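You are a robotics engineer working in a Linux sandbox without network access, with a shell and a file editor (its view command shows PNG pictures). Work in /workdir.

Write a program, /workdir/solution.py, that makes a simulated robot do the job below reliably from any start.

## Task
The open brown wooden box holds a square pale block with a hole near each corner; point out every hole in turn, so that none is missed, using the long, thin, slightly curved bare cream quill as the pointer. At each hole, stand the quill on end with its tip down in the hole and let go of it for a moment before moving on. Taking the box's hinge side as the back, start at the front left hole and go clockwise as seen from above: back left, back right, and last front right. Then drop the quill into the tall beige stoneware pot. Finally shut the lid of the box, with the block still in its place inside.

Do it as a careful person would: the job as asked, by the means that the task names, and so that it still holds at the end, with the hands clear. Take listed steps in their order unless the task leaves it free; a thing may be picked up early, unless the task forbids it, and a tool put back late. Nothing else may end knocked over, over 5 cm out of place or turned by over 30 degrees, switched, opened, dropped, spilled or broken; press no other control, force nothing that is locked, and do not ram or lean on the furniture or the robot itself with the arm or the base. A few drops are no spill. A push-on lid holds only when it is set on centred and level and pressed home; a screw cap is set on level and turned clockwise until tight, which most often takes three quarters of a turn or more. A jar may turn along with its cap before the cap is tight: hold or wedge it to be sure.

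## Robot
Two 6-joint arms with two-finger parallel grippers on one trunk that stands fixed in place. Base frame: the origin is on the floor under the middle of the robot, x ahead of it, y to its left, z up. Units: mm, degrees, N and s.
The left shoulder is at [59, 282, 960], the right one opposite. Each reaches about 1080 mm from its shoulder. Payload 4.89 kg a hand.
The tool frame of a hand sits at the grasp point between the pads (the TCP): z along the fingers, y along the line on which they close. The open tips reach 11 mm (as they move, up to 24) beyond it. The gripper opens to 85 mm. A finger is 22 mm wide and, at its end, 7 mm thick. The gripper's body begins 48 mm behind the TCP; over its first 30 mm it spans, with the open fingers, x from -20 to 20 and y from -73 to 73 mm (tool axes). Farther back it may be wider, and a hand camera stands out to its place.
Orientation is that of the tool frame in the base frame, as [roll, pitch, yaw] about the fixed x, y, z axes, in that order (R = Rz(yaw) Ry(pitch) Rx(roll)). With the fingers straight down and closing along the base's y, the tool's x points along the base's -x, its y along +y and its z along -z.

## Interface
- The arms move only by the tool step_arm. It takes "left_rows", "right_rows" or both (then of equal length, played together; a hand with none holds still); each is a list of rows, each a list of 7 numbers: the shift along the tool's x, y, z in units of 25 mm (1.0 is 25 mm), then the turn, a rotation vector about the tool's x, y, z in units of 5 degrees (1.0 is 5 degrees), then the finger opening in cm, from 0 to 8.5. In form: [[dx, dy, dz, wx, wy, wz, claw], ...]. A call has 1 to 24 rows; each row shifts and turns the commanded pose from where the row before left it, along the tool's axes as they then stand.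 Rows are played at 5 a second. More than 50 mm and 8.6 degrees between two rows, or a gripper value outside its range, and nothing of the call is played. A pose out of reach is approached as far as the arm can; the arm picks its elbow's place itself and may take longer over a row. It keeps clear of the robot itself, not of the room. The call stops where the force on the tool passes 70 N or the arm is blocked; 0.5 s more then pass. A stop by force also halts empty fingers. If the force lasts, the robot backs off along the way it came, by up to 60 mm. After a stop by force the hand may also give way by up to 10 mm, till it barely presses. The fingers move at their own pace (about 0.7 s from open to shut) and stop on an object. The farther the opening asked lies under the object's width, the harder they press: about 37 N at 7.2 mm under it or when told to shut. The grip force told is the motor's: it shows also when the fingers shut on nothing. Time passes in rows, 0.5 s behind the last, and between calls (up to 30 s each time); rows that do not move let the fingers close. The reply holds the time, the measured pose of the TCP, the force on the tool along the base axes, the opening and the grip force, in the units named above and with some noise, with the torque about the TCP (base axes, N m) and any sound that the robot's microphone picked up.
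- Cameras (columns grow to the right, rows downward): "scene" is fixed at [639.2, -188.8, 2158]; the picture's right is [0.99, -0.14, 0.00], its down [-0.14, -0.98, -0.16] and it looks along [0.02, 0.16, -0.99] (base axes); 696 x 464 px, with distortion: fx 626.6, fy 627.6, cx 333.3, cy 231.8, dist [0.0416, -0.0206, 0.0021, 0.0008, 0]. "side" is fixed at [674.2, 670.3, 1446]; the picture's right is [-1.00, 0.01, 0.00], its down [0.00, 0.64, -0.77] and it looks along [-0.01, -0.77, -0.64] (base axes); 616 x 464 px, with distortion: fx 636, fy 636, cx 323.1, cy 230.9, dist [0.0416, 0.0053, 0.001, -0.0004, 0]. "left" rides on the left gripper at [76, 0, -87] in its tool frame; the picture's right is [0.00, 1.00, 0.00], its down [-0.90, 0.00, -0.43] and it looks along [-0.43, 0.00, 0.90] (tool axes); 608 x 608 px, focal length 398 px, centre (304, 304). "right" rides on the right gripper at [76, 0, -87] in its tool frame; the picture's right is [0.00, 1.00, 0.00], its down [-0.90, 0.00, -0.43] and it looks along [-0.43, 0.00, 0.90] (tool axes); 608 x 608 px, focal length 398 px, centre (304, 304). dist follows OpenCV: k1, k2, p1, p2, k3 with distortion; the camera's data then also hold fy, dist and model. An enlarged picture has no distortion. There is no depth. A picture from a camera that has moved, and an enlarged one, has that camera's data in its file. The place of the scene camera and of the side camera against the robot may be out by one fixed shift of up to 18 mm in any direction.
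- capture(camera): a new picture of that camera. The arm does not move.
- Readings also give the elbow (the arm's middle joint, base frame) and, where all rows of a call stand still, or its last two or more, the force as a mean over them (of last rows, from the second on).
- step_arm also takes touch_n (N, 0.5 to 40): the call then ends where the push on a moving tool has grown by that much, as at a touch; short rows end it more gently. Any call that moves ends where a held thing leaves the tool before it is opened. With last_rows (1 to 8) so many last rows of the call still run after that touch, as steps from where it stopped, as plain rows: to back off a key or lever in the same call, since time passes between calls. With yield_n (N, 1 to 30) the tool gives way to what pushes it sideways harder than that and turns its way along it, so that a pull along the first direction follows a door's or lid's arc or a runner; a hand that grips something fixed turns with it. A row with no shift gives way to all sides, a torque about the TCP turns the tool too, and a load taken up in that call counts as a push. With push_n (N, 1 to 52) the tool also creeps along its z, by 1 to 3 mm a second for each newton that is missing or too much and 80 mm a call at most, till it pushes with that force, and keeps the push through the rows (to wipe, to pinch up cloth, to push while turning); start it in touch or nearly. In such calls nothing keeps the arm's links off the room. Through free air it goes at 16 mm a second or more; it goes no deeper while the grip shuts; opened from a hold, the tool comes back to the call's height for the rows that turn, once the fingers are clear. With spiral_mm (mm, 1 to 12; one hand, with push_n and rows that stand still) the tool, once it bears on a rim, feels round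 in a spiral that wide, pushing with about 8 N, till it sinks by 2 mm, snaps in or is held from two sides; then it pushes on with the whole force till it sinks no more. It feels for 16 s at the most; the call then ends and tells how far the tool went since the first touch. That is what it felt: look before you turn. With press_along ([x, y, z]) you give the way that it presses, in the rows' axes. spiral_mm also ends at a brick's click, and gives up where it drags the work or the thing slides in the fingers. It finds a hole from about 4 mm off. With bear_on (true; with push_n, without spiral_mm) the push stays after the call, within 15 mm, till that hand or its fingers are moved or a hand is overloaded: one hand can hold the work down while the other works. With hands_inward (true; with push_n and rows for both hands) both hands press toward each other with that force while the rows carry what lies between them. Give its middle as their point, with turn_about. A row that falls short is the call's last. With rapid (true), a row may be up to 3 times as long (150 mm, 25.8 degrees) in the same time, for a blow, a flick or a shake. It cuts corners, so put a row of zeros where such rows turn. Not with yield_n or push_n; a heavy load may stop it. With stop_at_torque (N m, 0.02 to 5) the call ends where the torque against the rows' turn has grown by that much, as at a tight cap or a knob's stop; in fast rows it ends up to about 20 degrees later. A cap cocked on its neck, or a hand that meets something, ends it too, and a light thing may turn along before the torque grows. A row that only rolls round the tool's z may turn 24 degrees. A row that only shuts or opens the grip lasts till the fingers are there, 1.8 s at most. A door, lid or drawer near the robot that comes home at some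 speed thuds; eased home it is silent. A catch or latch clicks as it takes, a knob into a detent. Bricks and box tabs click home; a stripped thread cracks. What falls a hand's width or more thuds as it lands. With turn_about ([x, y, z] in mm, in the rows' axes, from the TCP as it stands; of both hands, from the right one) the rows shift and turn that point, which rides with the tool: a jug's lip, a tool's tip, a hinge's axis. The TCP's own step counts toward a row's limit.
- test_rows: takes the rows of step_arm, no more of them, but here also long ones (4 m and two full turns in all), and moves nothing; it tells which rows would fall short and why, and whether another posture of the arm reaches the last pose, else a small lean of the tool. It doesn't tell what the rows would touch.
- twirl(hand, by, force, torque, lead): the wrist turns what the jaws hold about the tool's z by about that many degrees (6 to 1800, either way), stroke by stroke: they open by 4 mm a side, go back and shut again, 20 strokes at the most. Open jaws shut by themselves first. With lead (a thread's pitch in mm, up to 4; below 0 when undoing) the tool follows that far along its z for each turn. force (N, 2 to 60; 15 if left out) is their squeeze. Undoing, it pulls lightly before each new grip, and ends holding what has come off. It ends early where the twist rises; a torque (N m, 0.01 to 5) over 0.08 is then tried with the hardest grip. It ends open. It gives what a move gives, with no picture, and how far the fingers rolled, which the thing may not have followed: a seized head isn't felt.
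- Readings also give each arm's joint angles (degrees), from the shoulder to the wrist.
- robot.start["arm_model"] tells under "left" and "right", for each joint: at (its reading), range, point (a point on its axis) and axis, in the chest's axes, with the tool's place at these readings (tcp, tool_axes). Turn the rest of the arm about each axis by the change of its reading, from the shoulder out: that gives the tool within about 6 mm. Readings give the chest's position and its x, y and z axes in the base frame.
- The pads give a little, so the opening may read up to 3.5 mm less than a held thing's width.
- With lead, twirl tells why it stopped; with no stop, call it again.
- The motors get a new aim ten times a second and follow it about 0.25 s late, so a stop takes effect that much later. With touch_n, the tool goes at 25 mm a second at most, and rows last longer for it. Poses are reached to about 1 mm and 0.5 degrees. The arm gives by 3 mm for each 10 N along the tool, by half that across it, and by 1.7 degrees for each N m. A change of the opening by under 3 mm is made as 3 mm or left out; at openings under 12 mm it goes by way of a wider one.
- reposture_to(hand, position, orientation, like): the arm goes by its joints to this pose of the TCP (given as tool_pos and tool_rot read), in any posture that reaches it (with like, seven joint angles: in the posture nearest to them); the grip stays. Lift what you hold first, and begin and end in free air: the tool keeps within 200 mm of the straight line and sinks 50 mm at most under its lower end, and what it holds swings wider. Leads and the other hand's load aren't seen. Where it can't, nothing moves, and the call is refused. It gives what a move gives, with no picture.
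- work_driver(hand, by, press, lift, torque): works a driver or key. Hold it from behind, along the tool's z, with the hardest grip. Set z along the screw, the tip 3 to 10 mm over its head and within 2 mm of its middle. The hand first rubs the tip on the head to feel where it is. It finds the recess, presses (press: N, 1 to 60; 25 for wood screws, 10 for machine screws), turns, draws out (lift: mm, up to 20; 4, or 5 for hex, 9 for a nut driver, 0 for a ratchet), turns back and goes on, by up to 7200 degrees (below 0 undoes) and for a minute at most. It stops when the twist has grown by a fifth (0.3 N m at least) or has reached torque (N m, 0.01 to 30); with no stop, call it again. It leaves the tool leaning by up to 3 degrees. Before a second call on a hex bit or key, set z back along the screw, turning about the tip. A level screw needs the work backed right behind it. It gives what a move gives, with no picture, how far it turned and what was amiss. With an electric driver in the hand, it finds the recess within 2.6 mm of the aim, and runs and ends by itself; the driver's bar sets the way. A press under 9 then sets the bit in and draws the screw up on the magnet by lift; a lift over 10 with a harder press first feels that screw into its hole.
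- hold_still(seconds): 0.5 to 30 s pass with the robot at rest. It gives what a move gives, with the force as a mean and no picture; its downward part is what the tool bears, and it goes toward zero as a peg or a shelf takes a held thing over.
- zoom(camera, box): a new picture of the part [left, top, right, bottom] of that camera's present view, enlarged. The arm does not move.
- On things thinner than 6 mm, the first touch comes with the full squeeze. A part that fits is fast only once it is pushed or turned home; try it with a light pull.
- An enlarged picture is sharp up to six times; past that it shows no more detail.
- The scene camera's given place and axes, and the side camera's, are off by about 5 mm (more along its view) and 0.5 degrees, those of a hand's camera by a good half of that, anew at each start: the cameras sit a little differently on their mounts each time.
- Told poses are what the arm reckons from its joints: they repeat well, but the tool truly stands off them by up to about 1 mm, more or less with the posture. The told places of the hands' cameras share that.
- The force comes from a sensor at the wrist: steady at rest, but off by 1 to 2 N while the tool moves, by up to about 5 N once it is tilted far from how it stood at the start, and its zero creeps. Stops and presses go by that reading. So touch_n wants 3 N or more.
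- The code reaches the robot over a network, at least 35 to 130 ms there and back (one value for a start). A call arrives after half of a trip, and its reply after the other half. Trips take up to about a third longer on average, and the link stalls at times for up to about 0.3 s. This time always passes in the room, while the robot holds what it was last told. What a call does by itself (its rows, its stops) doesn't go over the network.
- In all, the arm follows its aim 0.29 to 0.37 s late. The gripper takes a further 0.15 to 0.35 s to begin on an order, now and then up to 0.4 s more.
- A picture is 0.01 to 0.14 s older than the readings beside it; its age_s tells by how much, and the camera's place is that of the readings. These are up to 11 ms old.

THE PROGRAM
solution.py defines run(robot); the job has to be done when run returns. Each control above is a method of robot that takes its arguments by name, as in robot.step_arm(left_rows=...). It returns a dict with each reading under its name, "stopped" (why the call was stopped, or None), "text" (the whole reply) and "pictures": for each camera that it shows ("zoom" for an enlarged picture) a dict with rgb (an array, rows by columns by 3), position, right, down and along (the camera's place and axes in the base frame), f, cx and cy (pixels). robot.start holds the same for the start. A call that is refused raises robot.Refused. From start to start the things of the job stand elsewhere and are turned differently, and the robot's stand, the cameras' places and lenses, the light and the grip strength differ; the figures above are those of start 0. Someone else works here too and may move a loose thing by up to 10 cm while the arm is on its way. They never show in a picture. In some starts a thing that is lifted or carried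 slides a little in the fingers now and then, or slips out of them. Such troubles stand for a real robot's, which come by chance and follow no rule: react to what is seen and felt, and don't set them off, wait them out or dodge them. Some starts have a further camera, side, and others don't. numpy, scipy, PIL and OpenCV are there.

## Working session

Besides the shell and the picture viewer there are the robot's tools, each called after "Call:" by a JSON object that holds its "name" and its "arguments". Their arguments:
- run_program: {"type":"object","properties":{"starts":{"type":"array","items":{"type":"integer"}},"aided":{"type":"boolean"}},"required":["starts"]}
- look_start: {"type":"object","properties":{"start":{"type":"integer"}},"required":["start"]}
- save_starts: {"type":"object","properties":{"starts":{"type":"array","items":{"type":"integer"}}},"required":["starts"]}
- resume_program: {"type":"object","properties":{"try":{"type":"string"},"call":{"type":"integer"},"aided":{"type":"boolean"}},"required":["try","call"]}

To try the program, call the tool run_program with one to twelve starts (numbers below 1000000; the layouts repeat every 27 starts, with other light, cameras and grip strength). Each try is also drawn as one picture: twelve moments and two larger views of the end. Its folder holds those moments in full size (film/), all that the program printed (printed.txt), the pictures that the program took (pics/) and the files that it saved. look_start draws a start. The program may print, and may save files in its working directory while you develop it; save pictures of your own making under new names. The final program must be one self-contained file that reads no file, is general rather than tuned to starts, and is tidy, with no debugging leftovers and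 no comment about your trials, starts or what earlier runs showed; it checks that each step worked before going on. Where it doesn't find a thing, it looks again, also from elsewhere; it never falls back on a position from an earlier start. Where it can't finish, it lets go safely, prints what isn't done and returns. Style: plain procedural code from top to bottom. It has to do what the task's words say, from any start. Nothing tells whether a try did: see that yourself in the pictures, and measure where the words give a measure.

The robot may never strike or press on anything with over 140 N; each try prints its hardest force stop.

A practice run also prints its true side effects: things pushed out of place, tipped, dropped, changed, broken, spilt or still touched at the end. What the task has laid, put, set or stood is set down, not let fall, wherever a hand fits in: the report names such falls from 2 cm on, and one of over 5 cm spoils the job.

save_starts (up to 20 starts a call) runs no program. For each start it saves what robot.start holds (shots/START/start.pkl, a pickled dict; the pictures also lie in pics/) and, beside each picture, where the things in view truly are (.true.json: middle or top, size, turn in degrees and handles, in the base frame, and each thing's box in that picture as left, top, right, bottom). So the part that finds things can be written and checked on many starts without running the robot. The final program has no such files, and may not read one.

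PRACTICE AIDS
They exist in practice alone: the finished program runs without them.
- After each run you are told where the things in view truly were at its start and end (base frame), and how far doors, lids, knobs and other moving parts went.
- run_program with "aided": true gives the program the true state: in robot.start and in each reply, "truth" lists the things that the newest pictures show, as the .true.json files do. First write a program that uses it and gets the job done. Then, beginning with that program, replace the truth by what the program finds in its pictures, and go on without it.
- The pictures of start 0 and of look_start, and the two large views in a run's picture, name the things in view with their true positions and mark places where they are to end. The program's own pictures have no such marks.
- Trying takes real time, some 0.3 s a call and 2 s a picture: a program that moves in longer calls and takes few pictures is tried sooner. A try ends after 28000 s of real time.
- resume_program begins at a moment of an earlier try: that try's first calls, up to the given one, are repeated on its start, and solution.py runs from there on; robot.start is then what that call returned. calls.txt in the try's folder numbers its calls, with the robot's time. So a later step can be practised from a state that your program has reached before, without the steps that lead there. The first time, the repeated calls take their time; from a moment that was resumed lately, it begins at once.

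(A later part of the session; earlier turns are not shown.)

View /tmp/m.png

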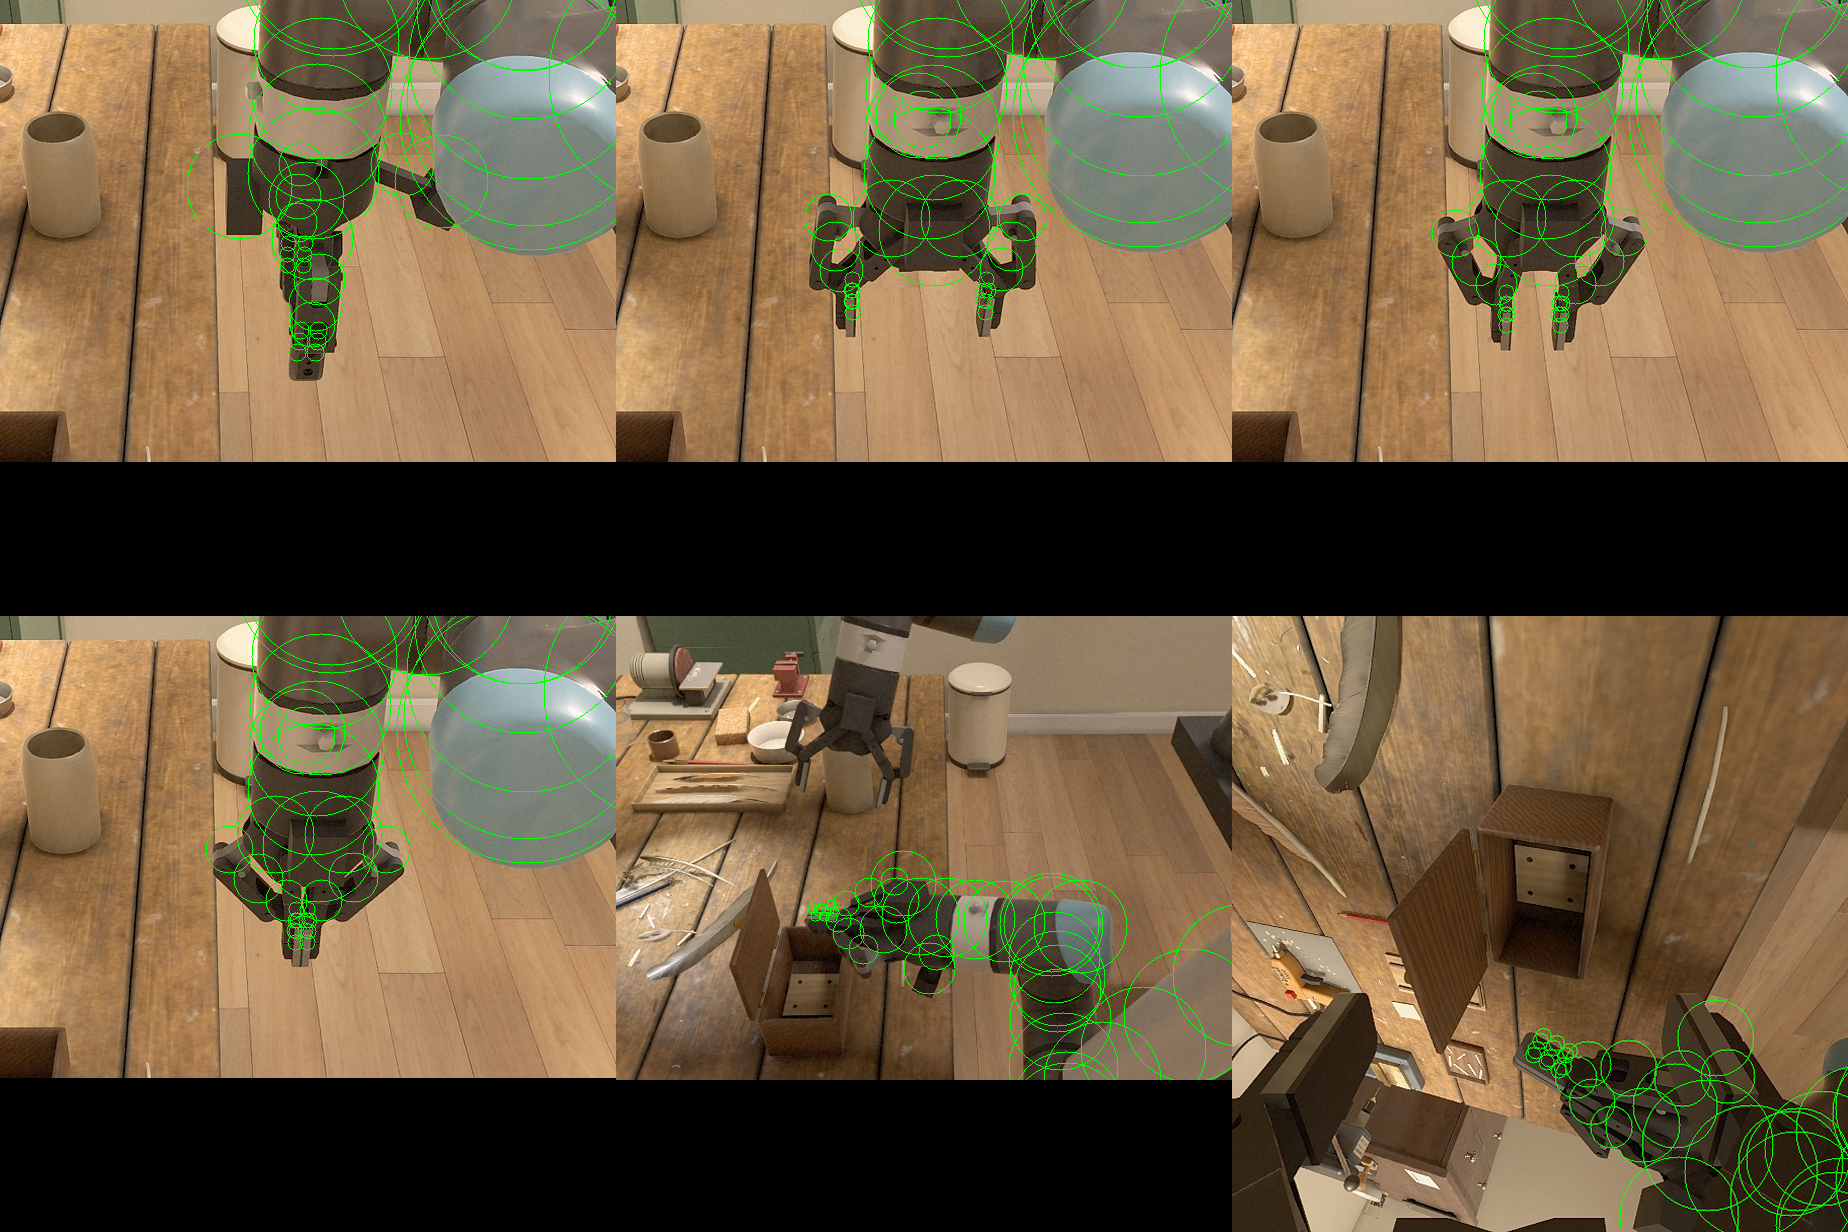

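```bash
cd /workdir; ls; ls dev runs; wc -l dev/*.py; cat dev/p1_motion.py
```

```text
dev
pics
runs
shots
solution.py
start0
summ.py
dev:
base.py
dbg.py
mont.py
off.py
p1_motion.py
p2_cam.py

runs:
003_start0
004_start0
005_start0
006_start0
007_start0
008_start0
  150 dev/base.py
   24 dev/dbg.py
   14 dev/mont.py
   15 dev/off.py
  350 dev/p1_motion.py
   76 dev/p2_cam.py
  629 total
"""Point out the block's four holes with the quill, drop the quill into the pot and shut the box.

One hand works while the other one watches with its camera. Lengths are in mm, angles in degrees.
"""
import itertools
from types import SimpleNamespace

import cv2
import numpy as np
from scipy import ndimage, optimize
from scipy.spatial.transform import Rotation

UP = np.array([0.0, 0.0, 1.0])
HANDS = ("left", "right")
OTHER = {"left": "right", "right": "left"}

# The things. Their own frames have x towards the hinge, y to the left and z up from the table.
BENCH_HEIGHT = 760.0
BOX_HALF, BOX_HEIGHT, BOX_WALL = np.array([45.0, 75.0]), 70.0, 6.0
HINGE, LID_LENGTH, LID_THICKNESS = np.array([47.0, 0.0, 71.0]), 93.0, 6.0
BLOCK_HALF, BLOCK_TOP = 32.0, 23.0
HOLE_RADIUS, HOLE_DEPTH = 2.88, 12.0
HOLE_NAMES = ("front left", "back left", "back right", "front right")
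HOLES = 19.0 * np.array([[-1, 1, 0], [1, 1, 0], [1, -1, 0], [-1, -1, 0]])
POT_RADIUS, POT_MOUTH, POT_HEIGHT = 42.0, 33.0, 125.0

# The quill's middle line: x runs from its tip to its cut end, y along its bow.
QUILL_LENGTH = 120.0
QUILL_X = [0, 1.5, 3, 10, 30, 51, 64, 80, 94, 108, 115, 120]
QUILL_BOW = [0, 0.1, 0.15, 0.5, 1.5, 2.6, 3.0, 2.8, 2.2, 1.4, 0.8, 0]
QUILL_RADIUS = [1.1, 1.6, 1.9, 2.0, 2.1, 2.05, 2.0, 1.85, 1.7, 1.55, 1.45, 1.15]

# The hand, in its tool frame.
FINGER_END, FINGER_HALF = 24.0, 11.0
LENS = np.array([76.0, 0.0, -87.0])
LENS_AXES = np.array([[0, -0.9021, -0.4315], [1, 0, 0], [0, -0.4315, 0.9021]])

S = SimpleNamespace()


class Trouble(Exception):
    """A step didn't work."""


# ---------------------------------------------------------------- geometry

def norm(v):
    return np.linalg.norm(v, axis=-1)


def unit(v):
    v = np.asarray(v, float)
    return v / norm(v)[..., None]


def turn(vector):
    return Rotation.from_rotvec(np.asarray(vector, float), degrees=True).as_matrix()


def turn_between(a, b):
    """Rotation vector from orientation a to orientation b, in a's axes."""
    return Rotation.from_matrix(a.T @ b).as_rotvec(degrees=True)


def axes(z, x):
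    z = unit(z)
    x = unit(x - z * np.dot(x, z))
    return np.column_stack([x, np.cross(z, x), z])


def place(frame, points):
    return frame[0] + np.asarray(points, float) @ frame[1].T


def local(frame, points):
    return (np.asarray(points, float) - frame[0]) @ frame[1]


def compose(outer, inner):
    return place(outer, inner[0]), outer[1] @ inner[1]


def inverse(frame):
    return -frame[0] @ frame[1], frame[1].T


def shifted(frame, shift):
    return frame[0] + shift, frame[1]


def quill_line(x):
    x = np.asarray(x, float)
    return np.stack([x, np.interp(x, QUILL_X, QUILL_BOW), 0 * x], -1)


def lid_frame(angle):
    """Origin on the hinge; the lid runs along -x and its outer face looks along z."""
    return compose(S.box, (HINGE, turn([0, angle, 0])))


# ---------------------------------------------------------------- kinematics

def read_arm(start, hand):
    model = start["arm_model"][hand]
    point, axis, tcp = (np.array(model[key], float) for key in ("point", "axis", "tcp"))
    wrist = point[5] + axis[5] * np.dot(tcp - point[5], axis[5])
    links = [norm(v - axis[1] * np.dot(v, axis[1]))
             for v in (point[3] - point[1], point[4] - point[3], wrist - point[4])]
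    return SimpleNamespace(sign=np.sign(axis[0][2]), base=point[0] + start["chest position"],
                           offset=np.dot(wrist - point[0], axis[1]), links=links, tool=norm(tcp - wrist),
                           limits=np.array(model["range"], float)[[0, 1, 3, 4, 5, 6]])


def skeleton(hand, joints):
    """The tool's pose, and the arm's side direction, elbow, forearm end and wrist."""
    arm, q = S.arms[hand], np.radians(joints)
    ahead = np.array([np.cos(q[0]), arm.sign * np.sin(q[0]), 0])
    side = np.array([-ahead[1], ahead[0], 0])
    pitches = np.array([q[1], q[1] + q[2], q[1] + q[2] - q[3] + np.pi / 2, q[1] + q[2] - q[3]])
    upper, fore, link, back = np.outer(np.sin(pitches), ahead) + np.outer(np.cos(pitches), UP)
    elbow = arm.base + arm.links[0] * upper
    end = elbow + arm.links[1] * fore
    wrist = end + arm.links[2] * link + arm.offset * side
    z = arm.sign * np.cos(q[4]) * side - np.sin(q[4]) * back
    across = -arm.sign * np.cos(q[4]) * back - np.sin(q[4]) * side
    cos, sin = np.cos(q[5]), arm.sign * np.sin(q[5])
    orientation = np.column_stack([-link * cos - across * sin, link * sin - across * cos, z])
    return (wrist + arm.tool * z, orientation), side, elbow, end, wrist


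def solve_arm(hand, pose):
    """Joint angles for a pose of the tool, or None where it lies beyond easy reach."""
    arm, (position, orientation) = S.arms[hand], pose
    z = orientation[:, 2]
    wrist = position - arm.tool * z - arm.base
    if norm(wrist[:2]) < 250:
        return None
    heading = np.arctan2(wrist[1], wrist[0]) - np.arcsin(arm.offset / norm(wrist[:2]))
    ahead = np.array([np.cos(heading), np.sin(heading), 0])
    side = np.array([-ahead[1], ahead[0], 0])
    pitch = np.arctan2(-z @ ahead, -z[2])
    link = np.cos(pitch) * ahead - np.sin(pitch) * UP
    end = wrist - arm.links[2] * link
    a, b = arm.links[:2]
    cos = ((end @ ahead) ** 2 + end[2] ** 2 - a * a - b * b) / (2 * a * b)
    if abs(cos) > 1:
        return None
    elbow = np.arccos(cos)
    shoulder = np.arctan2(end @ ahead, end[2]) - np.arctan2(b * np.sin(elbow), a + b * cos)
    roll = np.arctan2(link @ orientation[:, 1], -link @ orientation[:, 0])
    joints = np.degrees([arm.sign * heading, shoulder, elbow, shoulder + elbow - pitch,
                         np.arccos(np.clip(arm.sign * z @ side, -1, 1)), arm.sign * roll])
    inside = np.all(joints > arm.limits[:, 0] + 4) and np.all(joints < arm.limits[:, 1] - 4)
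    return joints if inside and joints[2] > 10 and 15 < joints[4] < 165 else None


def pose_of(hand):
    angles = S.reading[hand + "_tool_rot"]
    return np.array(S.reading[hand + "_tool_pos"], float), Rotation.from_euler("xyz", angles, degrees=True).as_matrix()


def joints_of(hand):
    return np.array(S.reading[hand + "_joint angles"], float)[[0, 1, 3, 4, 5, 6]]


# ---------------------------------------------------------------- clearance

def hand_balls(opening):
    """Balls (x, y, z, radius) in the tool frame that cover the fingers, the camera and the wrist."""
    end = FINGER_END - 13 * (opening / 85) ** 3
    pad, knuckle = opening / 2 + 4, 52 + 0.13 * opening
    finger = [[x, pad, end - z, 6] for x in (-6, 6) for z in (5, 15, 25)]
    finger += [[0, pad + 8, end - 38, 15], [0, (pad + 8 + knuckle) / 2, end - 58, 17], [0, knuckle, end - 82, 16],
               [0, 22, -70, 26]]
    finger = np.array(finger, float)
    body = [[0, 0, -z, 42] for z in (105, 135, 165, 195)] + [[0, 0, -242, 52], [0, 0, -270, 46]]
    return np.vstack([finger, finger * [1, -1, 1, 1], body, [[-46, 0, -95, 34], [55, 0, -112, 20], [82, 0, -99, 30]]])


def arm_balls(hand, joints, opening):
    pose, side, elbow, end, wrist = skeleton(hand, joints)
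    arm = S.arms[hand]
    balls = hand_balls(opening)
    balls[:, :3] = place(pose, balls[:, :3])
    inward = side * arm.offset
    for a, b, count, radius in ((wrist, end + inward, 3, 48), (end + 1.1 * inward, end - 0.1 * inward, 4, 54),
                                (end, elbow, 8, 52), (elbow + inward, arm.base + inward, 6, 70)):
        balls = np.vstack([balls, np.column_stack([np.linspace(a, b, count), np.full(count, radius)])])
    return balls, pose


def quill_balls(quill):
    return np.column_stack([place(quill, quill_line(np.linspace(0, QUILL_LENGTH, 13))), np.full(13, 3.0)])


def slab_distance(frame, low, high, points):
    inside = local(frame, points)
    gap = np.maximum(np.array(low) - inside, inside - np.array(high))
    return norm(np.maximum(gap, 0)) + np.minimum(gap.max(1), 0)


def room_distance(points):
    """Distance of points from the box, its lid, the block and the pot."""
    distance = np.full(len(points), 500.0)
    if S.box is not None:
        inside = local(S.box, points)
        wall = np.abs((np.abs(inside[:, :2]) - BOX_HALF + BOX_WALL / 2).max(1)) - BOX_WALL / 2
        gap = np.column_stack([wall, inside[:, 2] - BOX_HEIGHT])
        distance = norm(np.maximum(gap, 0)) + np.minimum(gap.max(1), 0)
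        lid, half = lid_frame(S.lid), BOX_HALF[1]
        distance = np.minimum(distance, slab_distance(lid, [-LID_LENGTH, -half, 0], [0, half, LID_THICKNESS], points))
        distance = np.minimum(distance, slab_distance(lid, [-90, -8, 0], [-74, 8, 22], points))
    if S.pot is not None:
        gap = np.column_stack([norm(points[:, :2] - S.pot[:2]) - POT_RADIUS, points[:, 2] - S.pot[2]])
        distance = np.minimum(distance, norm(np.maximum(gap, 0)) + np.minimum(gap.max(1), 0))
    return distance


def ball_gap(a, b):
    return (norm(a[:, None, :3] - b[None, :, :3]) - a[:, None, 3] - b[None, :, 3]).min()


def other_balls(hand):
    return arm_balls(OTHER[hand], joints_of(OTHER[hand]), S.opening[OTHER[hand]])[0]


def clearances(hand, joints, opening, others):
    """Free room towards the table, the things on it, the other arm and a standing quill."""
    balls, pose = arm_balls(hand, joints, opening)
    standing = 500.0 if S.standing is None else ball_gap(balls, quill_balls(S.standing))
    if S.holder == hand:
        balls = np.vstack([balls, quill_balls(compose(pose, S.grasp))])
    return np.array([(balls[:, 2] - balls[:, 3]).min() - S.table, (room_distance(balls[:, :3]) - balls[:, 3]).min(),
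                     ball_gap(balls, others) if others is not None else 500.0, standing])


def is_free(hand, pose, opening, least=(15, 8, 15, -99), others=None):
    joints = solve_arm(hand, pose)
    return joints is not None and bool(np.all(clearances(hand, joints, opening, others) >= least))


# ---------------------------------------------------------------- moving

def play(hand, poses, rest=1, **options):
    """Send the hand through the poses. Tells why it stopped short, else None."""
    rows, last = [], pose_of(hand)
    claw = S.opening[hand] / 10
    for pose in poses:
        shift, spin = local(last, pose[0]) / 25, turn_between(last[1], pose[1]) / 5
        rows.append([*shift.tolist(), *spin.tolist(), claw])
        last = pose
    rows += [[0.0] * 6 + [claw]] * rest
    for first in range(0, len(rows), 24):
        S.reading = S.robot.step_arm(**{hand + "_rows": rows[first:first + 24]}, **options)
        if S.reading["stopped"]:
            return S.reading["stopped"]
        if "out of reach" in S.reading["text"]:
            return "out of reach"
    return None


def line(a, b, step=30.0):
    spin = turn_between(a[1], b[1])
    count = int(max(norm(b[0] - a[0]) / step, norm(spin) / min(6, step / 2))) + 1
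    return [(a[0] + (b[0] - a[0]) * t, a[1] @ turn(spin * t)) for t in np.arange(1, count + 1) / count]


def glide(hand, pose, step=30.0, **options):
    return play(hand, line(pose_of(hand), pose, step), **options)


def set_fingers(hand, opening):
    S.opening[hand] = float(opening)
    return play(hand, [], rest=4)


def swing(hand, a, b):
    """Poses from a to b: the point goes straight where it can, the turn follows the joints."""
    qa, qb = solve_arm(hand, a), solve_arm(hand, b)
    qa = joints_of(hand) if qa is None else qa
    if qb is None:
        return None
    count = int(max(norm(b[0] - a[0]) / 28, np.abs(qb - qa).max() / 6)) + 1
    while True:
        times = np.arange(count + 1) / count
        joints = [qa + (qb - qa) * t for t in times]
        poses = [skeleton(hand, q)[0] for q in joints]
        direct = [(a[0] + (b[0] - a[0]) * t, pose[1]) for t, pose in zip(times, poses)]
        solved = [solve_arm(hand, pose) for pose in direct[1:]]
        if all(q is not None for q in solved) and np.abs(np.diff([qa] + solved, axis=0)).max() < 12:
            poses, joints = direct, [qa] + solved
        if all(norm(u[0] - v[0]) < 36 and norm(turn_between(u[1], v[1])) < 7 for u, v in zip(poses, poses[1:])):
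            return list(zip(poses[1:], joints[1:]))
        count += 1 + count // 5


def raised(hand, pose, height):
    """The pose lifted, and drawn towards the shoulder as far as the reach asks."""
    home = unit((S.arms[hand].base - pose[0]) * [1, 1, 0])
    for back in range(0, 200, 20):
        candidate = shifted(pose, height * UP + back * home)
        if solve_arm(hand, candidate) is not None:
            return candidate
    return pose


def route(hand, goal):
    """A free way to the goal, with more room to spare the farther it is from both ends."""
    start, joints = pose_of(hand), solve_arm(hand, goal)
    if joints is None:
        return None
    others, opening = other_balls(hand), S.opening[hand]
    ends = [(pose[0], clearances(hand, q, opening, others)) for pose, q in ((start, joints_of(hand)), (goal, joints))]
    heights = ((0, 0), (0, 50), (50, 0), (50, 50), (0, 120), (120, 0), (120, 120), (190, 190))
    for by_home, (first, last) in itertools.product((False, True), heights):
        stops = [start, raised(hand, start, first)][:1 + bool(first)] + [S.home[hand]] * by_home
        stops += [raised(hand, goal, last)] * bool(last) + [goal]
        legs = [swing(hand, a, b) for a, b in zip(stops, stops[1:])]
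        if any(leg is None for leg in legs):
            continue
        path = [step for leg in legs for step in leg]
        for pose, q in path:
            need = np.array([55.0, 25.0, 25.0, 25.0])
            for position, room in ends:
                need = np.minimum(need, room - 2 + 0.2 * max(norm(pose[0] - position) - 15, 0))
            if np.any(clearances(hand, q, opening, others) < need):
                break
        else:
            return [pose for pose, _ in path]
    return None


def travel(hand, goal):
    """Go to the goal by a free way; the other hand makes room if it has to."""
    joints = solve_arm(hand, goal)
    if joints is None:
        raise Trouble("a pose is out of reach")
    crowded = clearances(hand, joints, S.opening[hand], other_balls(hand))[2] < 12
    path = None if crowded else route(hand, goal)
    other = OTHER[hand]
    if path is None and norm(pose_of(other)[0] - S.home[other][0]) > 20:
        away = route(other, S.home[other])
        if away is not None:
            play(other, away)
            path = route(hand, goal)
    if path is None:
        raise Trouble("no free way for the %s hand" % hand)
    stopped = play(hand, path)
    if stopped:
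        raise Trouble(stopped)
```

```bash
cd /workdir; cat dev/p2_cam.py; echo ------; cat dev/dbg.py; echo ------; cat dev/off.py; echo ------; cat dev/mont.py; echo -----; grep -n "def " dev/base.py
```

```text
# ---------------------------------------------------------------- cameras

def view_of(picture, camera):
    frame = np.array(picture["position"], float), np.column_stack([picture[key] for key in ("right", "down", "along")])
    dist = picture.get("dist")
    return SimpleNamespace(rgb=np.asarray(picture["rgb"]), camera=camera, told=(frame[0], axes(frame[1][:, 2], frame[1][:, 0])),
                           focal=np.array([picture["f"], picture.get("fy") or picture["f"]]), nudge=np.zeros(3),
                           centre=np.array([picture["cx"], picture["cy"]]), dist=None if dist is None else np.array(dist))


def lens_frame(view, mount=None):
    """The camera's pose with the error of its mount taken out."""
    mount = S.mount[view.camera] if mount is None else mount
    return shifted(compose(view.told, (mount[:3], turn(mount[3:]))), view.nudge)


def project(view, points, frame=None):
    seen = local(frame or lens_frame(view), points)
    flat = seen[..., :2] / np.maximum(seen[..., 2:], 1)
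    if view.dist is not None:
        k1, k2, p1, p2, k3 = view.dist
        x, y = np.clip(flat[..., 0], -1.2, 1.2), np.clip(flat[..., 1], -1.2, 1.2)
        r = x * x + y * y
        gain = 1 + r * (k1 + r * (k2 + r * k3))
        flat = np.stack([x * gain + 2 * p1 * x * y + p2 * (r + 2 * x * x),
                         y * gain + 2 * p2 * x * y + p1 * (r + 2 * y * y)], -1)
    return flat * view.focal + view.centre - 0.5


def sample(image, pixels):
    pixels = pixels.astype(np.float32)
    return cv2.remap(image, pixels[..., 0], pixels[..., 1], cv2.INTER_LINEAR, borderValue=(np.nan,) * 4)


def look(camera):
    S.views[camera] = view_of(S.robot.capture(camera=camera)["pictures"][camera], camera)
    return S.views[camera]


def look_closely(camera, points, margin):
    """An enlarged picture of the points, with a margin in mm around them."""
    whole = S.views[camera]
    if camera in HANDS:
        whole = SimpleNamespace(**{**vars(whole), "told": compose(pose_of(camera), (LENS, LENS_AXES)), "nudge": np.zeros(3)})
    points = np.atleast_2d(points)
    pixels = project(whole, points)
    border = margin * whole.focal[0] / norm(points - whole.told[0]).min()
    size = np.array(whole.rgb.shape[1::-1], float)
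    share = np.clip(((np.ptp(pixels, axis=0) + 2 * border) / size).max(), 1 / 6, 1)
    if share > 0.9:
        return look(camera)
    corner = np.clip((pixels.min(0) + pixels.max(0) - share * size) / 2, 0, size * (1 - share))
    box = [int(v) for v in (*corner, *(corner + share * size))]
    return view_of(S.robot.zoom(camera=camera, box=box)["pictures"]["zoom"], camera)


def camera_pose(eye, target, away):
    """The tool's pose that puts its camera at the eye, aimed at the target, on the given side of the fingers."""
    aimed = axes(target - eye, -np.asarray(away, float))
    return compose((eye, aimed[:, [1, 0, 2]] * [-1, 1, 1]), inverse((LENS, LENS_AXES)))


def begin(robot):
    vars(S).clear()
    start = robot.start
    S.robot, S.reading = robot, start
    S.arms = {hand: read_arm(start, hand) for hand in HANDS}
    S.opening = {hand: 85.0 for hand in HANDS}
    S.home = {hand: (S.arms[hand].base + [440, -0.7 * 0 + 60 * S.arms[hand].sign, 140], turn([0, 180, 0])) for hand in HANDS}
    S.views = {camera: view_of(picture, camera) for camera, picture in start["pictures"].items()}
    S.mount = {camera: np.zeros(6) for camera in S.views}
    S.table, S.lid = BENCH_HEIGHT, 92.0
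    S.box = S.block = S.pot = S.standing = S.holder = S.grasp = None
    S.sightings = []
------


# ---- development helpers
import pickle
np.set_printoptions(precision=2,suppress=True,linewidth=200)
def keep(name,v):
    cv2.imwrite(name+'.png',v.rgb[:,:,::-1]);pickle.dump(dict(view=vars(v),reading={k:x for k,x in S.reading.items() if k not in('pictures','arm_model','text')},mount=S.mount,opening=S.opening),open(name+'.pkl','wb'));return v
def truth(r,name):
    for x in r.get('truth',[]):
        if x['name']==name:return x
def qtruth(cams=('left','right','side','scene')):
    for c in cams:
        t=truth(S.robot.capture(camera=c),'curved long quill')
        if t:return t
def qframe(t):
    R=turn([0,0,t['yaw']]);R=R@turn([0,0,180])@turn([0,0,0]);x=-R[:,0];R=turn([0,0,t['yaw']])@turn([180,0,0])
    return np.array(t['centre'])-R@[60,1.5,0],R
def aided_world(r):
    h=np.array(truth(r,'first jig hole')['top'])+[19,-19,0]
    S.box=(np.array([h[0],h[1],760.]),np.eye(3));S.block=(np.array([h[0],h[1],783.]),np.eye(3))
    S.pot=np.array([*truth(r,'stoneware feather pot')['centre'][:2],885.])
def say(h,*a):
    r=S.reading;print(*a,'|',h,np.array(r[h+'_tool_pos']),'F',r[h+'_force'],'w',r[h+'_gripper_width'],r[h+'_grasp_force'],'t',r['t'])
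def tool(az,th,roll=0): return turn([0,0,az])@turn([0,180-th,0])@turn([0,0,roll])
------
import glob,os,json
_src=''.join(open(f).read() for f in sorted(glob.glob('/workdir/dev/p[0-9]_*.py')))+open('/workdir/dev/dbg.py').read()
open('/tmp/_all.py','w').write(_src)
exec(compile(_src,'/tmp/_all.py','exec'))
def load_start(s):
    d=pickle.load(open(f'/workdir/shots/{s}/start.pkl','rb'))
    T={}
    for f in glob.glob(f'/workdir/shots/{s}/pics/*.true.json'):
        for t in json.load(open(f))['things']: T[t['name']]=t
    d['truth']=list(T.values());begin(SimpleNamespace(start=d));return d
def load(f):
    d=pickle.load(open(f+'.pkl','rb'))
    if 'view' not in d: return view_of(d,'left')
    S.reading=d['reading'];S.opening=d['opening'];return SimpleNamespace(**d['view'])
from mont import mont
------
import sys,cv2,numpy as np
def mont(fs,out='/tmp/m.png',cols=3,size=608,gain=1.0):
    ims=[]
    for f in fs:
        im=cv2.imread(f) if isinstance(f,str) else f
        s=size/max(im.shape[:2]);im=cv2.resize(im,None,fx=s,fy=s,interpolation=cv2.INTER_AREA if s<1 else cv2.INTER_CUBIC)
        if gain!=1: im=(255*(im/255.)**(1/gain)).astype(np.uint8)
        c=np.zeros((size,size,3),np.uint8);c[:im.shape[0],:im.shape[1]]=im[:size,:size]
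        if isinstance(f,str):cv2.putText(c,f[-34:],(4,14),0,.45,(0,255,255),1)
        ims.append(c)
    while len(ims)%cols:ims.append(np.zeros_like(ims[0]))
    cv2.imwrite(out,np.vstack([np.hstack(ims[i:i+cols]) for i in range(0,len(ims),cols)]))
if __name__=='__main__':
    mont(sys.argv[4:],cols=int(sys.argv[1]),size=int(sys.argv[2]),gain=float(sys.argv[3]))
-----
5:def unit(v):
7:def pose(h):
9:def rows_to(p0,R0,p1,R1,claw,mm=40,deg=7):
17:def move(h,p,R=None,claw=None,mm=40,deg=7,**k):
29:def frame(z,x):
32:def cam_pose(eye,target,xhint):
36:def proj(c,P):
42:def keep(name,c):
44:def cap(cam,name):
46:def zoom(cam,P,half,name):
50:def truth(r,name):
55:def arm_setup(start):
64:def fk(h,q):
72:def ik(h,p,R):
82:def joints(h): return np.array(S['r'][h+'_joint angles'])[[0,1,3,4,5,6]]
83:def play(h,path,claw=None,still=0,**k):
95:def jmove(h,p,R,claw=None,still=1):
103:def grip(h,w,n=4): return play(h,[],w,n)
104:def ray(c,uv):
106:def onz(c,uv,z):
108:def tool(az,th,roll=0):
111:def rectify(c,centre,half,res):
115:def holes(c,centre,half=45,res=.25,r=2.85):
129:def tq():
131:def quiet(f,*a,**k):
134:def qtruth(cam='left'):
138:def apick(al,end,s=38,cl=1):
```

```bash
cd /workdir; sed -n 108,150p dev/base.py; cat summ.py; python3 summ.py | head -30; ls runs/008_start0 runs/008_start0/* | head -60
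```

```text
def tool(az,th,roll=0):
    return (Rot.from_euler('z',az,degrees=True)*Rot.from_euler('y',180-th,degrees=True)*Rot.from_euler('z',roll,degrees=True)).as_matrix()
from scipy import ndimage as ndi, optimize as opt
def rectify(c,centre,half,res):
    t=np.arange(-half,half+res/2,res);X,Y=np.meshgrid(centre[0]+t,centre[1]+t,indexing='ij')
    uv=proj(c,np.column_stack([X.ravel(),Y.ravel(),np.full(X.size,centre[2])])).astype(np.float32).reshape(*X.shape,2)
    return cv2.remap(c['rgb'].astype(np.float32),uv[...,0],uv[...,1],cv2.INTER_LINEAR),t
def holes(c,centre,half=45,res=.25,r=2.85):
    im,t=rectify(c,centre,half,res);L=cv2.GaussianBlur(np.log(im.mean(2)+8),(0,0),1.0)
    A=np.linspace(0,2*np.pi,16,endpoint=False);U=np.column_stack([np.cos(A),np.sin(A)])
    sh=lambda v:cv2.warpAffine(L,np.float32([[1,0,v[1]/res],[0,1,v[0]/res]]),L.shape[::-1],flags=cv2.WARP_INVERSE_MAP|cv2.INTER_LINEAR,borderMode=cv2.BORDER_REPLICATE)
    D=np.sort([np.clip(sh(u*(r+.8))-sh(u*(r-.8)),-.2,.4) for u in U],0);sc=D[2:10].mean(0)
    out=[]
    for i,j in np.argwhere((sc==ndi.maximum_filter(sc,21))&(sc>.06)):
        A=np.linspace(0,2*np.pi,48,endpoint=False);U=np.column_stack([np.cos(A),np.sin(A)]);rr=np.arange(r-1.3,r+1.3,.05)
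        P=np.array([i,j])[:,None,None]+U.T[:,:,None]*rr/res
        g=np.gradient(ndi.map_coordinates(np.exp(L),P,order=3,mode='nearest'),axis=1);e=rr[g.argmax(1)]
        f=opt.least_squares(lambda x:U@x[:2]+x[2]-e,[0,0,r],loss='cauchy',f_scale=.1)
        out.append([centre[0]+t[i]+f.x[0],centre[1]+t[j]+f.x[1],centre[2],f.x[2],sc[i,j],np.median(abs(f.fun))])
    return np.array(out)

def tq():
    r=S['robot'].capture(camera='scene');t=truth(r,'curved long quill');print('   TRUTH',t and (t['centre'],t['yaw'],t['tilt'],t['foot_top_z']))
def quiet(f,*a,**k):
    import io,contextlib
    with contextlib.redirect_stdout(io.StringIO()):return f(*a,**k)
def qtruth(cam='left'):
    for c in(cam,'side','scene'):
        t=truth(S['robot'].capture(camera=c),'curved long quill')
        if t:return t
def apick(al,end,s=38,cl=1):
    t=truth(S['robot'].start,'curved long quill')
    for i in range(2):
        q=np.array(t['centre']);thin=np.array([np.cos(np.radians(t['yaw'])),np.sin(np.radians(t['yaw'])),0]);tip=thin*end
        a=np.radians(al);R=frame(tip*np.sin(a)-UP*np.cos(a),tip)
        g=q-tip*s-1.5*np.cross(UP,thin);g[2]=760
        p=g-R[:,2]*24+UP*11*np.sin(a)
        if i==0:
            quiet(jmove,'left',p+[0,0,130],R,claw=14);cap('left','pk');zoom('left',q,130,'pkz');quiet(move,'left',p+[0,0,50]);t=qtruth()
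    quiet(move,'left',p+[0,0,25],R,claw=14);quiet(move,'left',p+[0,0,6],R)
    quiet(move,'left',p+[0,0,-4],R,mm=1,touch_n=3);p1,R1=pose('left')
    S['r']=S['robot'].step_arm(left_rows=[[*(R1.T@UP*-1.3/25),0,0,0,1.4]])
    grip('left',cl);p3=pose('left')[0];move('left',p3+[0,0,15],mm=5);move('left',p3+[0,0,170])
import pickle,json,glob,sys,os
for s in sorted(int(os.path.basename(p)) for p in glob.glob('shots/*')):
    d=pickle.load(open(f'shots/{s}/start.pkl','rb'))
    T={}
    for f in glob.glob(f'shots/{s}/pics/*.true.json'):
        for t in json.load(open(f))['things']: T[t['name']]=t
    q=T.get('curved long quill',{});p=T.get('stoneware feather pot',{});l=T.get('chair box lid',{})
    print(s,'side' in d['pictures'],'Q',q.get('centre'),q.get('size'),q.get('yaw'),'P',p.get('centre'),p.get('size'),'L',l.get('pivot'),l.get('axis'),l.get('now'),'H',T.get('first jig hole',{}).get('top'),[k for k in T if k not in('curved long quill','stoneware feather pot','chair box lid') and 'jig' not in k])
0 True Q [716.0, 117.0, 762.0] [120.0, 8.0, 4.0] -86.0 P [830.0, -304.0, 822.0] [84.0, 84.0, 125.0] L [877.0, 150.0, 831.0] [0.0, 1.0, 0.0] 92.1 H [811.0, 169.0, 771.0] []
1 True Q [807.0, 91.0, 762.0] [120.0, 8.0, 4.0] -81.0 P [778.0, -77.0, 822.0] [84.0, 84.0, 125.0] L [877.0, 250.0, 831.0] [0.0, 1.0, 0.0] 92.1 H [811.0, 269.0, 771.0] []
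2 True Q [731.0, 15.0, 762.0] [120.0, 8.0, 4.0] -76.0 P [811.0, -158.0, 822.0] [84.0, 84.0, 125.0] L [927.0, 200.0, 831.0] [0.0, 1.0, 0.0] 92.1 H [861.0, 219.0, 771.0] []
3 True Q [770.0, -152.0, 762.0] [120.0, 8.0, 4.0] -180.0 P [799.0, -315.0, 822.0] [84.0, 84.0, 125.0] L [827.0, 150.0, 831.0] [0.0, 1.0, 0.0] 92.1 H [761.0, 169.0, 771.0] []
4 True Q [839.0, -55.0, 762.0] [120.0, 8.0, 4.0] 37.0 P [695.0, -189.0, 822.0] [84.0, 84.0, 125.0] L [877.0, 200.0, 831.0] [0.0, 1.0, 0.0] 92.1 H [811.0, 219.0, 771.0] []
5 True Q [682.0, 106.0, 762.0] [120.0, 8.0, 4.0] 26.0 P [775.0, -81.0, 822.0] [84.0, 84.0, 125.0] L [827.0, 250.0, 831.0] [0.0, 1.0, 0.0] 92.1 H [761.0, 269.0, 771.0] []
6 True Q [723.0, -129.0, 762.0] [120.0, 8.0, 4.0] -98.0 P [917.0, -386.0, 822.0] [84.0, 84.0, 125.0] L [927.0, 200.0, 831.0] [0.0, 1.0, 0.0] 92.1 H [861.0, 219.0, 771.0] []
7 True Q [702.0, -178.0, 762.0] [120.0, 8.0, 4.0] -136.0 P [749.0, -331.0, 822.0] [84.0, 84.0, 125.0] L [877.0, 200.0, 831.0] [0.0, 1.0, 0.0] 92.1 H [811.0, 219.0, 771.0] ['wooden chair box']
8 True Q [890.0, -144.0, 762.0] [120.0, 8.0, 4.0] 79.0 P [864.0, -334.0, 822.0] [84.0, 84.0, 125.0] L [877.0, 250.0, 831.0] [0.0, 1.0, 0.0] 92.1 H [811.0, 269.0, 771.0] []
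9 True Q [744.0, -121.0, 762.0] [120.0, 8.0, 4.0] -159.0 P [663.0, -214.0, 822.0] [84.0, 84.0, 125.0] L [827.0, 200.0, 831.0] [0.0, 1.0, 0.0] 92.1 H [761.0, 219.0, 771.0] []
10 True Q [732.0, -13.0, 762.0] [120.0, 8.0, 4.0] 121.0 P [793.0, -282.0, 822.0] [84.0, 84.0, 125.0] L [877.0, 150.0, 831.0] [0.0, 1.0, 0.0] 92.1 H [811.0, 169.0, 771.0] []
11 True Q [680.0, -1.0, 762.0] [120.0, 8.0, 4.0] -162.0 P [713.0, -175.0, 822.0] [84.0, 84.0, 125.0] L [827.0, 150.0, 831.0] [0.0, 1.0, 0.0] 92.1 H [761.0, 169.0, 771.0] []
12 True Q [743.0, 23.0, 762.0] [120.0, 8.0, 4.0] -166.0 P [784.0, -150.0, 822.0] [84.0, 84.0, 125.0] L [927.0, 250.0, 831.0] [0.0, 1.0, 0.0] 92.1 H [861.0, 269.0, 771.0] []
13 True Q [778.0, 14.0, 762.0] [120.0, 8.0, 4.0] -34.0 P [796.0, -381.0, 822.0] [84.0, 84.0, 125.0] L [927.0, 200.0, 831.0] [0.0, 1.0, 0.0] 92.1 H [861.0, 219.0, 771.0] []
14 True Q [794.0, -111.0, 762.0] [120.0, 8.0, 4.0] -130.0 P [806.0, -448.0, 822.0] [84.0, 84.0, 125.0] L [827.0, 150.0, 831.0] [0.0, 1.0, 0.0] 92.1 H [761.0, 169.0, 771.0] ['wooden chair box']
15 True Q [712.0, 139.0, 762.0] [120.0, 8.0, 4.0] 29.0 P [785.0, -69.0, 822.0] [84.0, 84.0, 125.0] L [877.0, 150.0, 831.0] [0.0, 1.0, 0.0] 92.1 H [811.0, 169.0, 771.0] []
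16 True Q [721.0, 16.0, 762.0] [120.0, 8.0, 4.0] 84.0 P [720.0, -250.0, 822.0] [84.0, 84.0, 125.0] L [827.0, 200.0, 831.0] [0.0, 1.0, 0.0] 92.1 H [761.0, 219.0, 771.0] []
17 True Q [638.0, -176.0, 762.0] [120.0, 8.0, 4.0] 78.0 P [751.0, 44.0, 822.0] [84.0, 84.0, 125.0] L [827.0, 200.0, 831.0] [0.0, 1.0, 0.0] 92.1 H [761.0, 219.0, 771.0] []
18 True Q [782.0, 6.0, 762.0] [120.0, 8.0, 4.0] -59.0 P [705.0, -292.0, 822.0] [84.0, 84.0, 125.0] L [877.0, 150.0, 831.0] [0.0, 1.0, 0.0] 92.1 H [811.0, 169.0, 771.0] []
19 True Q [725.0, 125.0, 762.0] [120.0, 8.0, 4.0] -58.0 P [854.0, -283.0, 822.0] [84.0, 84.0, 125.0] L [877.0, 200.0, 831.0] [0.0, 1.0, 0.0] 92.1 H [811.0, 219.0, 771.0] []
20 True Q [760.0, -193.0, 762.0] [120.0, 8.0, 4.0] 79.0 P [821.0, -373.0, 822.0] [84.0, 84.0, 125.0] L [877.0, 200.0, 831.0] [0.0, 1.0, 0.0] 92.1 H [811.0, 219.0, 771.0] []
21 True Q [762.0, -15.0, 762.0] [120.0, 8.0, 4.0] -150.0 P [836.0, -124.0, 822.0] [84.0, 84.0, 125.0] L [877.0, 200.0, 831.0] [0.0, 1.0, 0.0] 92.1 H [811.0, 219.0, 771.0] ['wooden chair box']
22 True Q [798.0, -100.0, 762.0] [120.0, 8.0, 4.0] 160.0 P [766.0, -12.0, 822.0] [84.0, 84.0, 125.0] L [877.0, 150.0, 831.0] [0.0, 1.0, 0.0] 92.1 H [811.0, 169.0, 771.0] []
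23 True Q [712.0, 99.0, 762.0] [120.0, 8.0, 4.0] -55.0 P [785.0, -356.0, 822.0] [84.0, 84.0, 125.0] L [877.0, 200.0, 831.0] [0.0, 1.0, 0.0] 92.1 H [811.0, 219.0, 771.0] []
24 True Q [701.0, 72.0, 762.0] [120.0, 8.0, 4.0] 54.0 P [809.0, -336.0, 822.0] [84.0, 84.0, 125.0] L [877.0, 200.0, 831.0] [0.0, 1.0, 0.0] 92.1 H [811.0, 219.0, 771.0] []
25 True Q [689.0, -204.0, 762.0] [120.0, 8.0, 4.0] -173.0 P [675.0, -120.0, 822.0] [84.0, 84.0, 125.0] L [827.0, 200.0, 831.0] [0.0, 1.0, 0.0] 92.1 H [761.0, 219.0, 771.0] ['wooden chair box']
26 True Q [831.0, -66.0, 762.0] [120.0, 8.0, 4.0] -121.0 P [698.0, 42.0, 822.0] [84.0, 84.0, 125.0] L [877.0, 250.0, 831.0] [0.0, 1.0, 0.0] 92.1 H [811.0, 269.0, 771.0] ['wooden chair box']
27 True Q [716.0, 117.0, 762.0] [120.0, 8.0, 4.0] -86.0 P [830.0, -304.0, 822.0] [84.0, 84.0, 125.0] L [877.0, 150.0, 831.0] [0.0, 1.0, 0.0] 92.1 H [811.0, 169.0, 771.0] []
28 True Q [807.0, 91.0, 762.0] [120.0, 8.0, 4.0] -81.0 P [778.0, -77.0, 822.0] [84.0, 84.0, 125.0] L [877.0, 250.0, 831.0] [0.0, 1.0, 0.0] 92.1 H [811.0, 269.0, 771.0] []
29 True Q [731.0, 15.0, 762.0] [120.0, 8.0, 4.0] -76.0 P [811.0, -158.0, 822.0] [84.0, 84.0, 125.0] L [927.0, 200.0, 831.0] [0.0, 1.0, 0.0] 92.1 H [861.0, 219.0, 771.0] []
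runs/008_start0/calls.txt
runs/008_start0/film.png
runs/008_start0/h0.pkl
runs/008_start0/h0.png
runs/008_start0/h0r.pkl
runs/008_start0/h0r.png
runs/008_start0/h0rz.pkl
runs/008_start0/h0rz.png
runs/008_start0/h0s.pkl
runs/008_start0/h0s.png
runs/008_start0/h1.pkl
runs/008_start0/h1.png
runs/008_start0/h1r.pkl
runs/008_start0/h1r.png
runs/008_start0/h1rz.pkl
runs/008_start0/h1rz.png
runs/008_start0/h1rzz.pkl
runs/008_start0/h1rzz.png
runs/008_start0/pk.pkl
runs/008_start0/pk.png
runs/008_start0/pkz.pkl
runs/008_start0/pkz.png
runs/008_start0/printed.txt
runs/008_start0/solution.py

runs/008_start0:
calls.txt
film
film.png
h0.pkl
h0.png
h0r.pkl
h0r.png
h0rz.pkl
h0rz.png
h0s.pkl
h0s.png
h1.pkl
h1.png
h1r.pkl
h1r.png
h1rz.pkl
h1rz.png
h1rzz.pkl
h1rzz.png
pics
pk.pkl
pk.png
pkz.pkl
pkz.png
printed.txt
solution.py

runs/008_start0/film:
00_0s.png
01_0s.png
02_5s.png
03_5s.png
04_12s.png
05_12s.png
```

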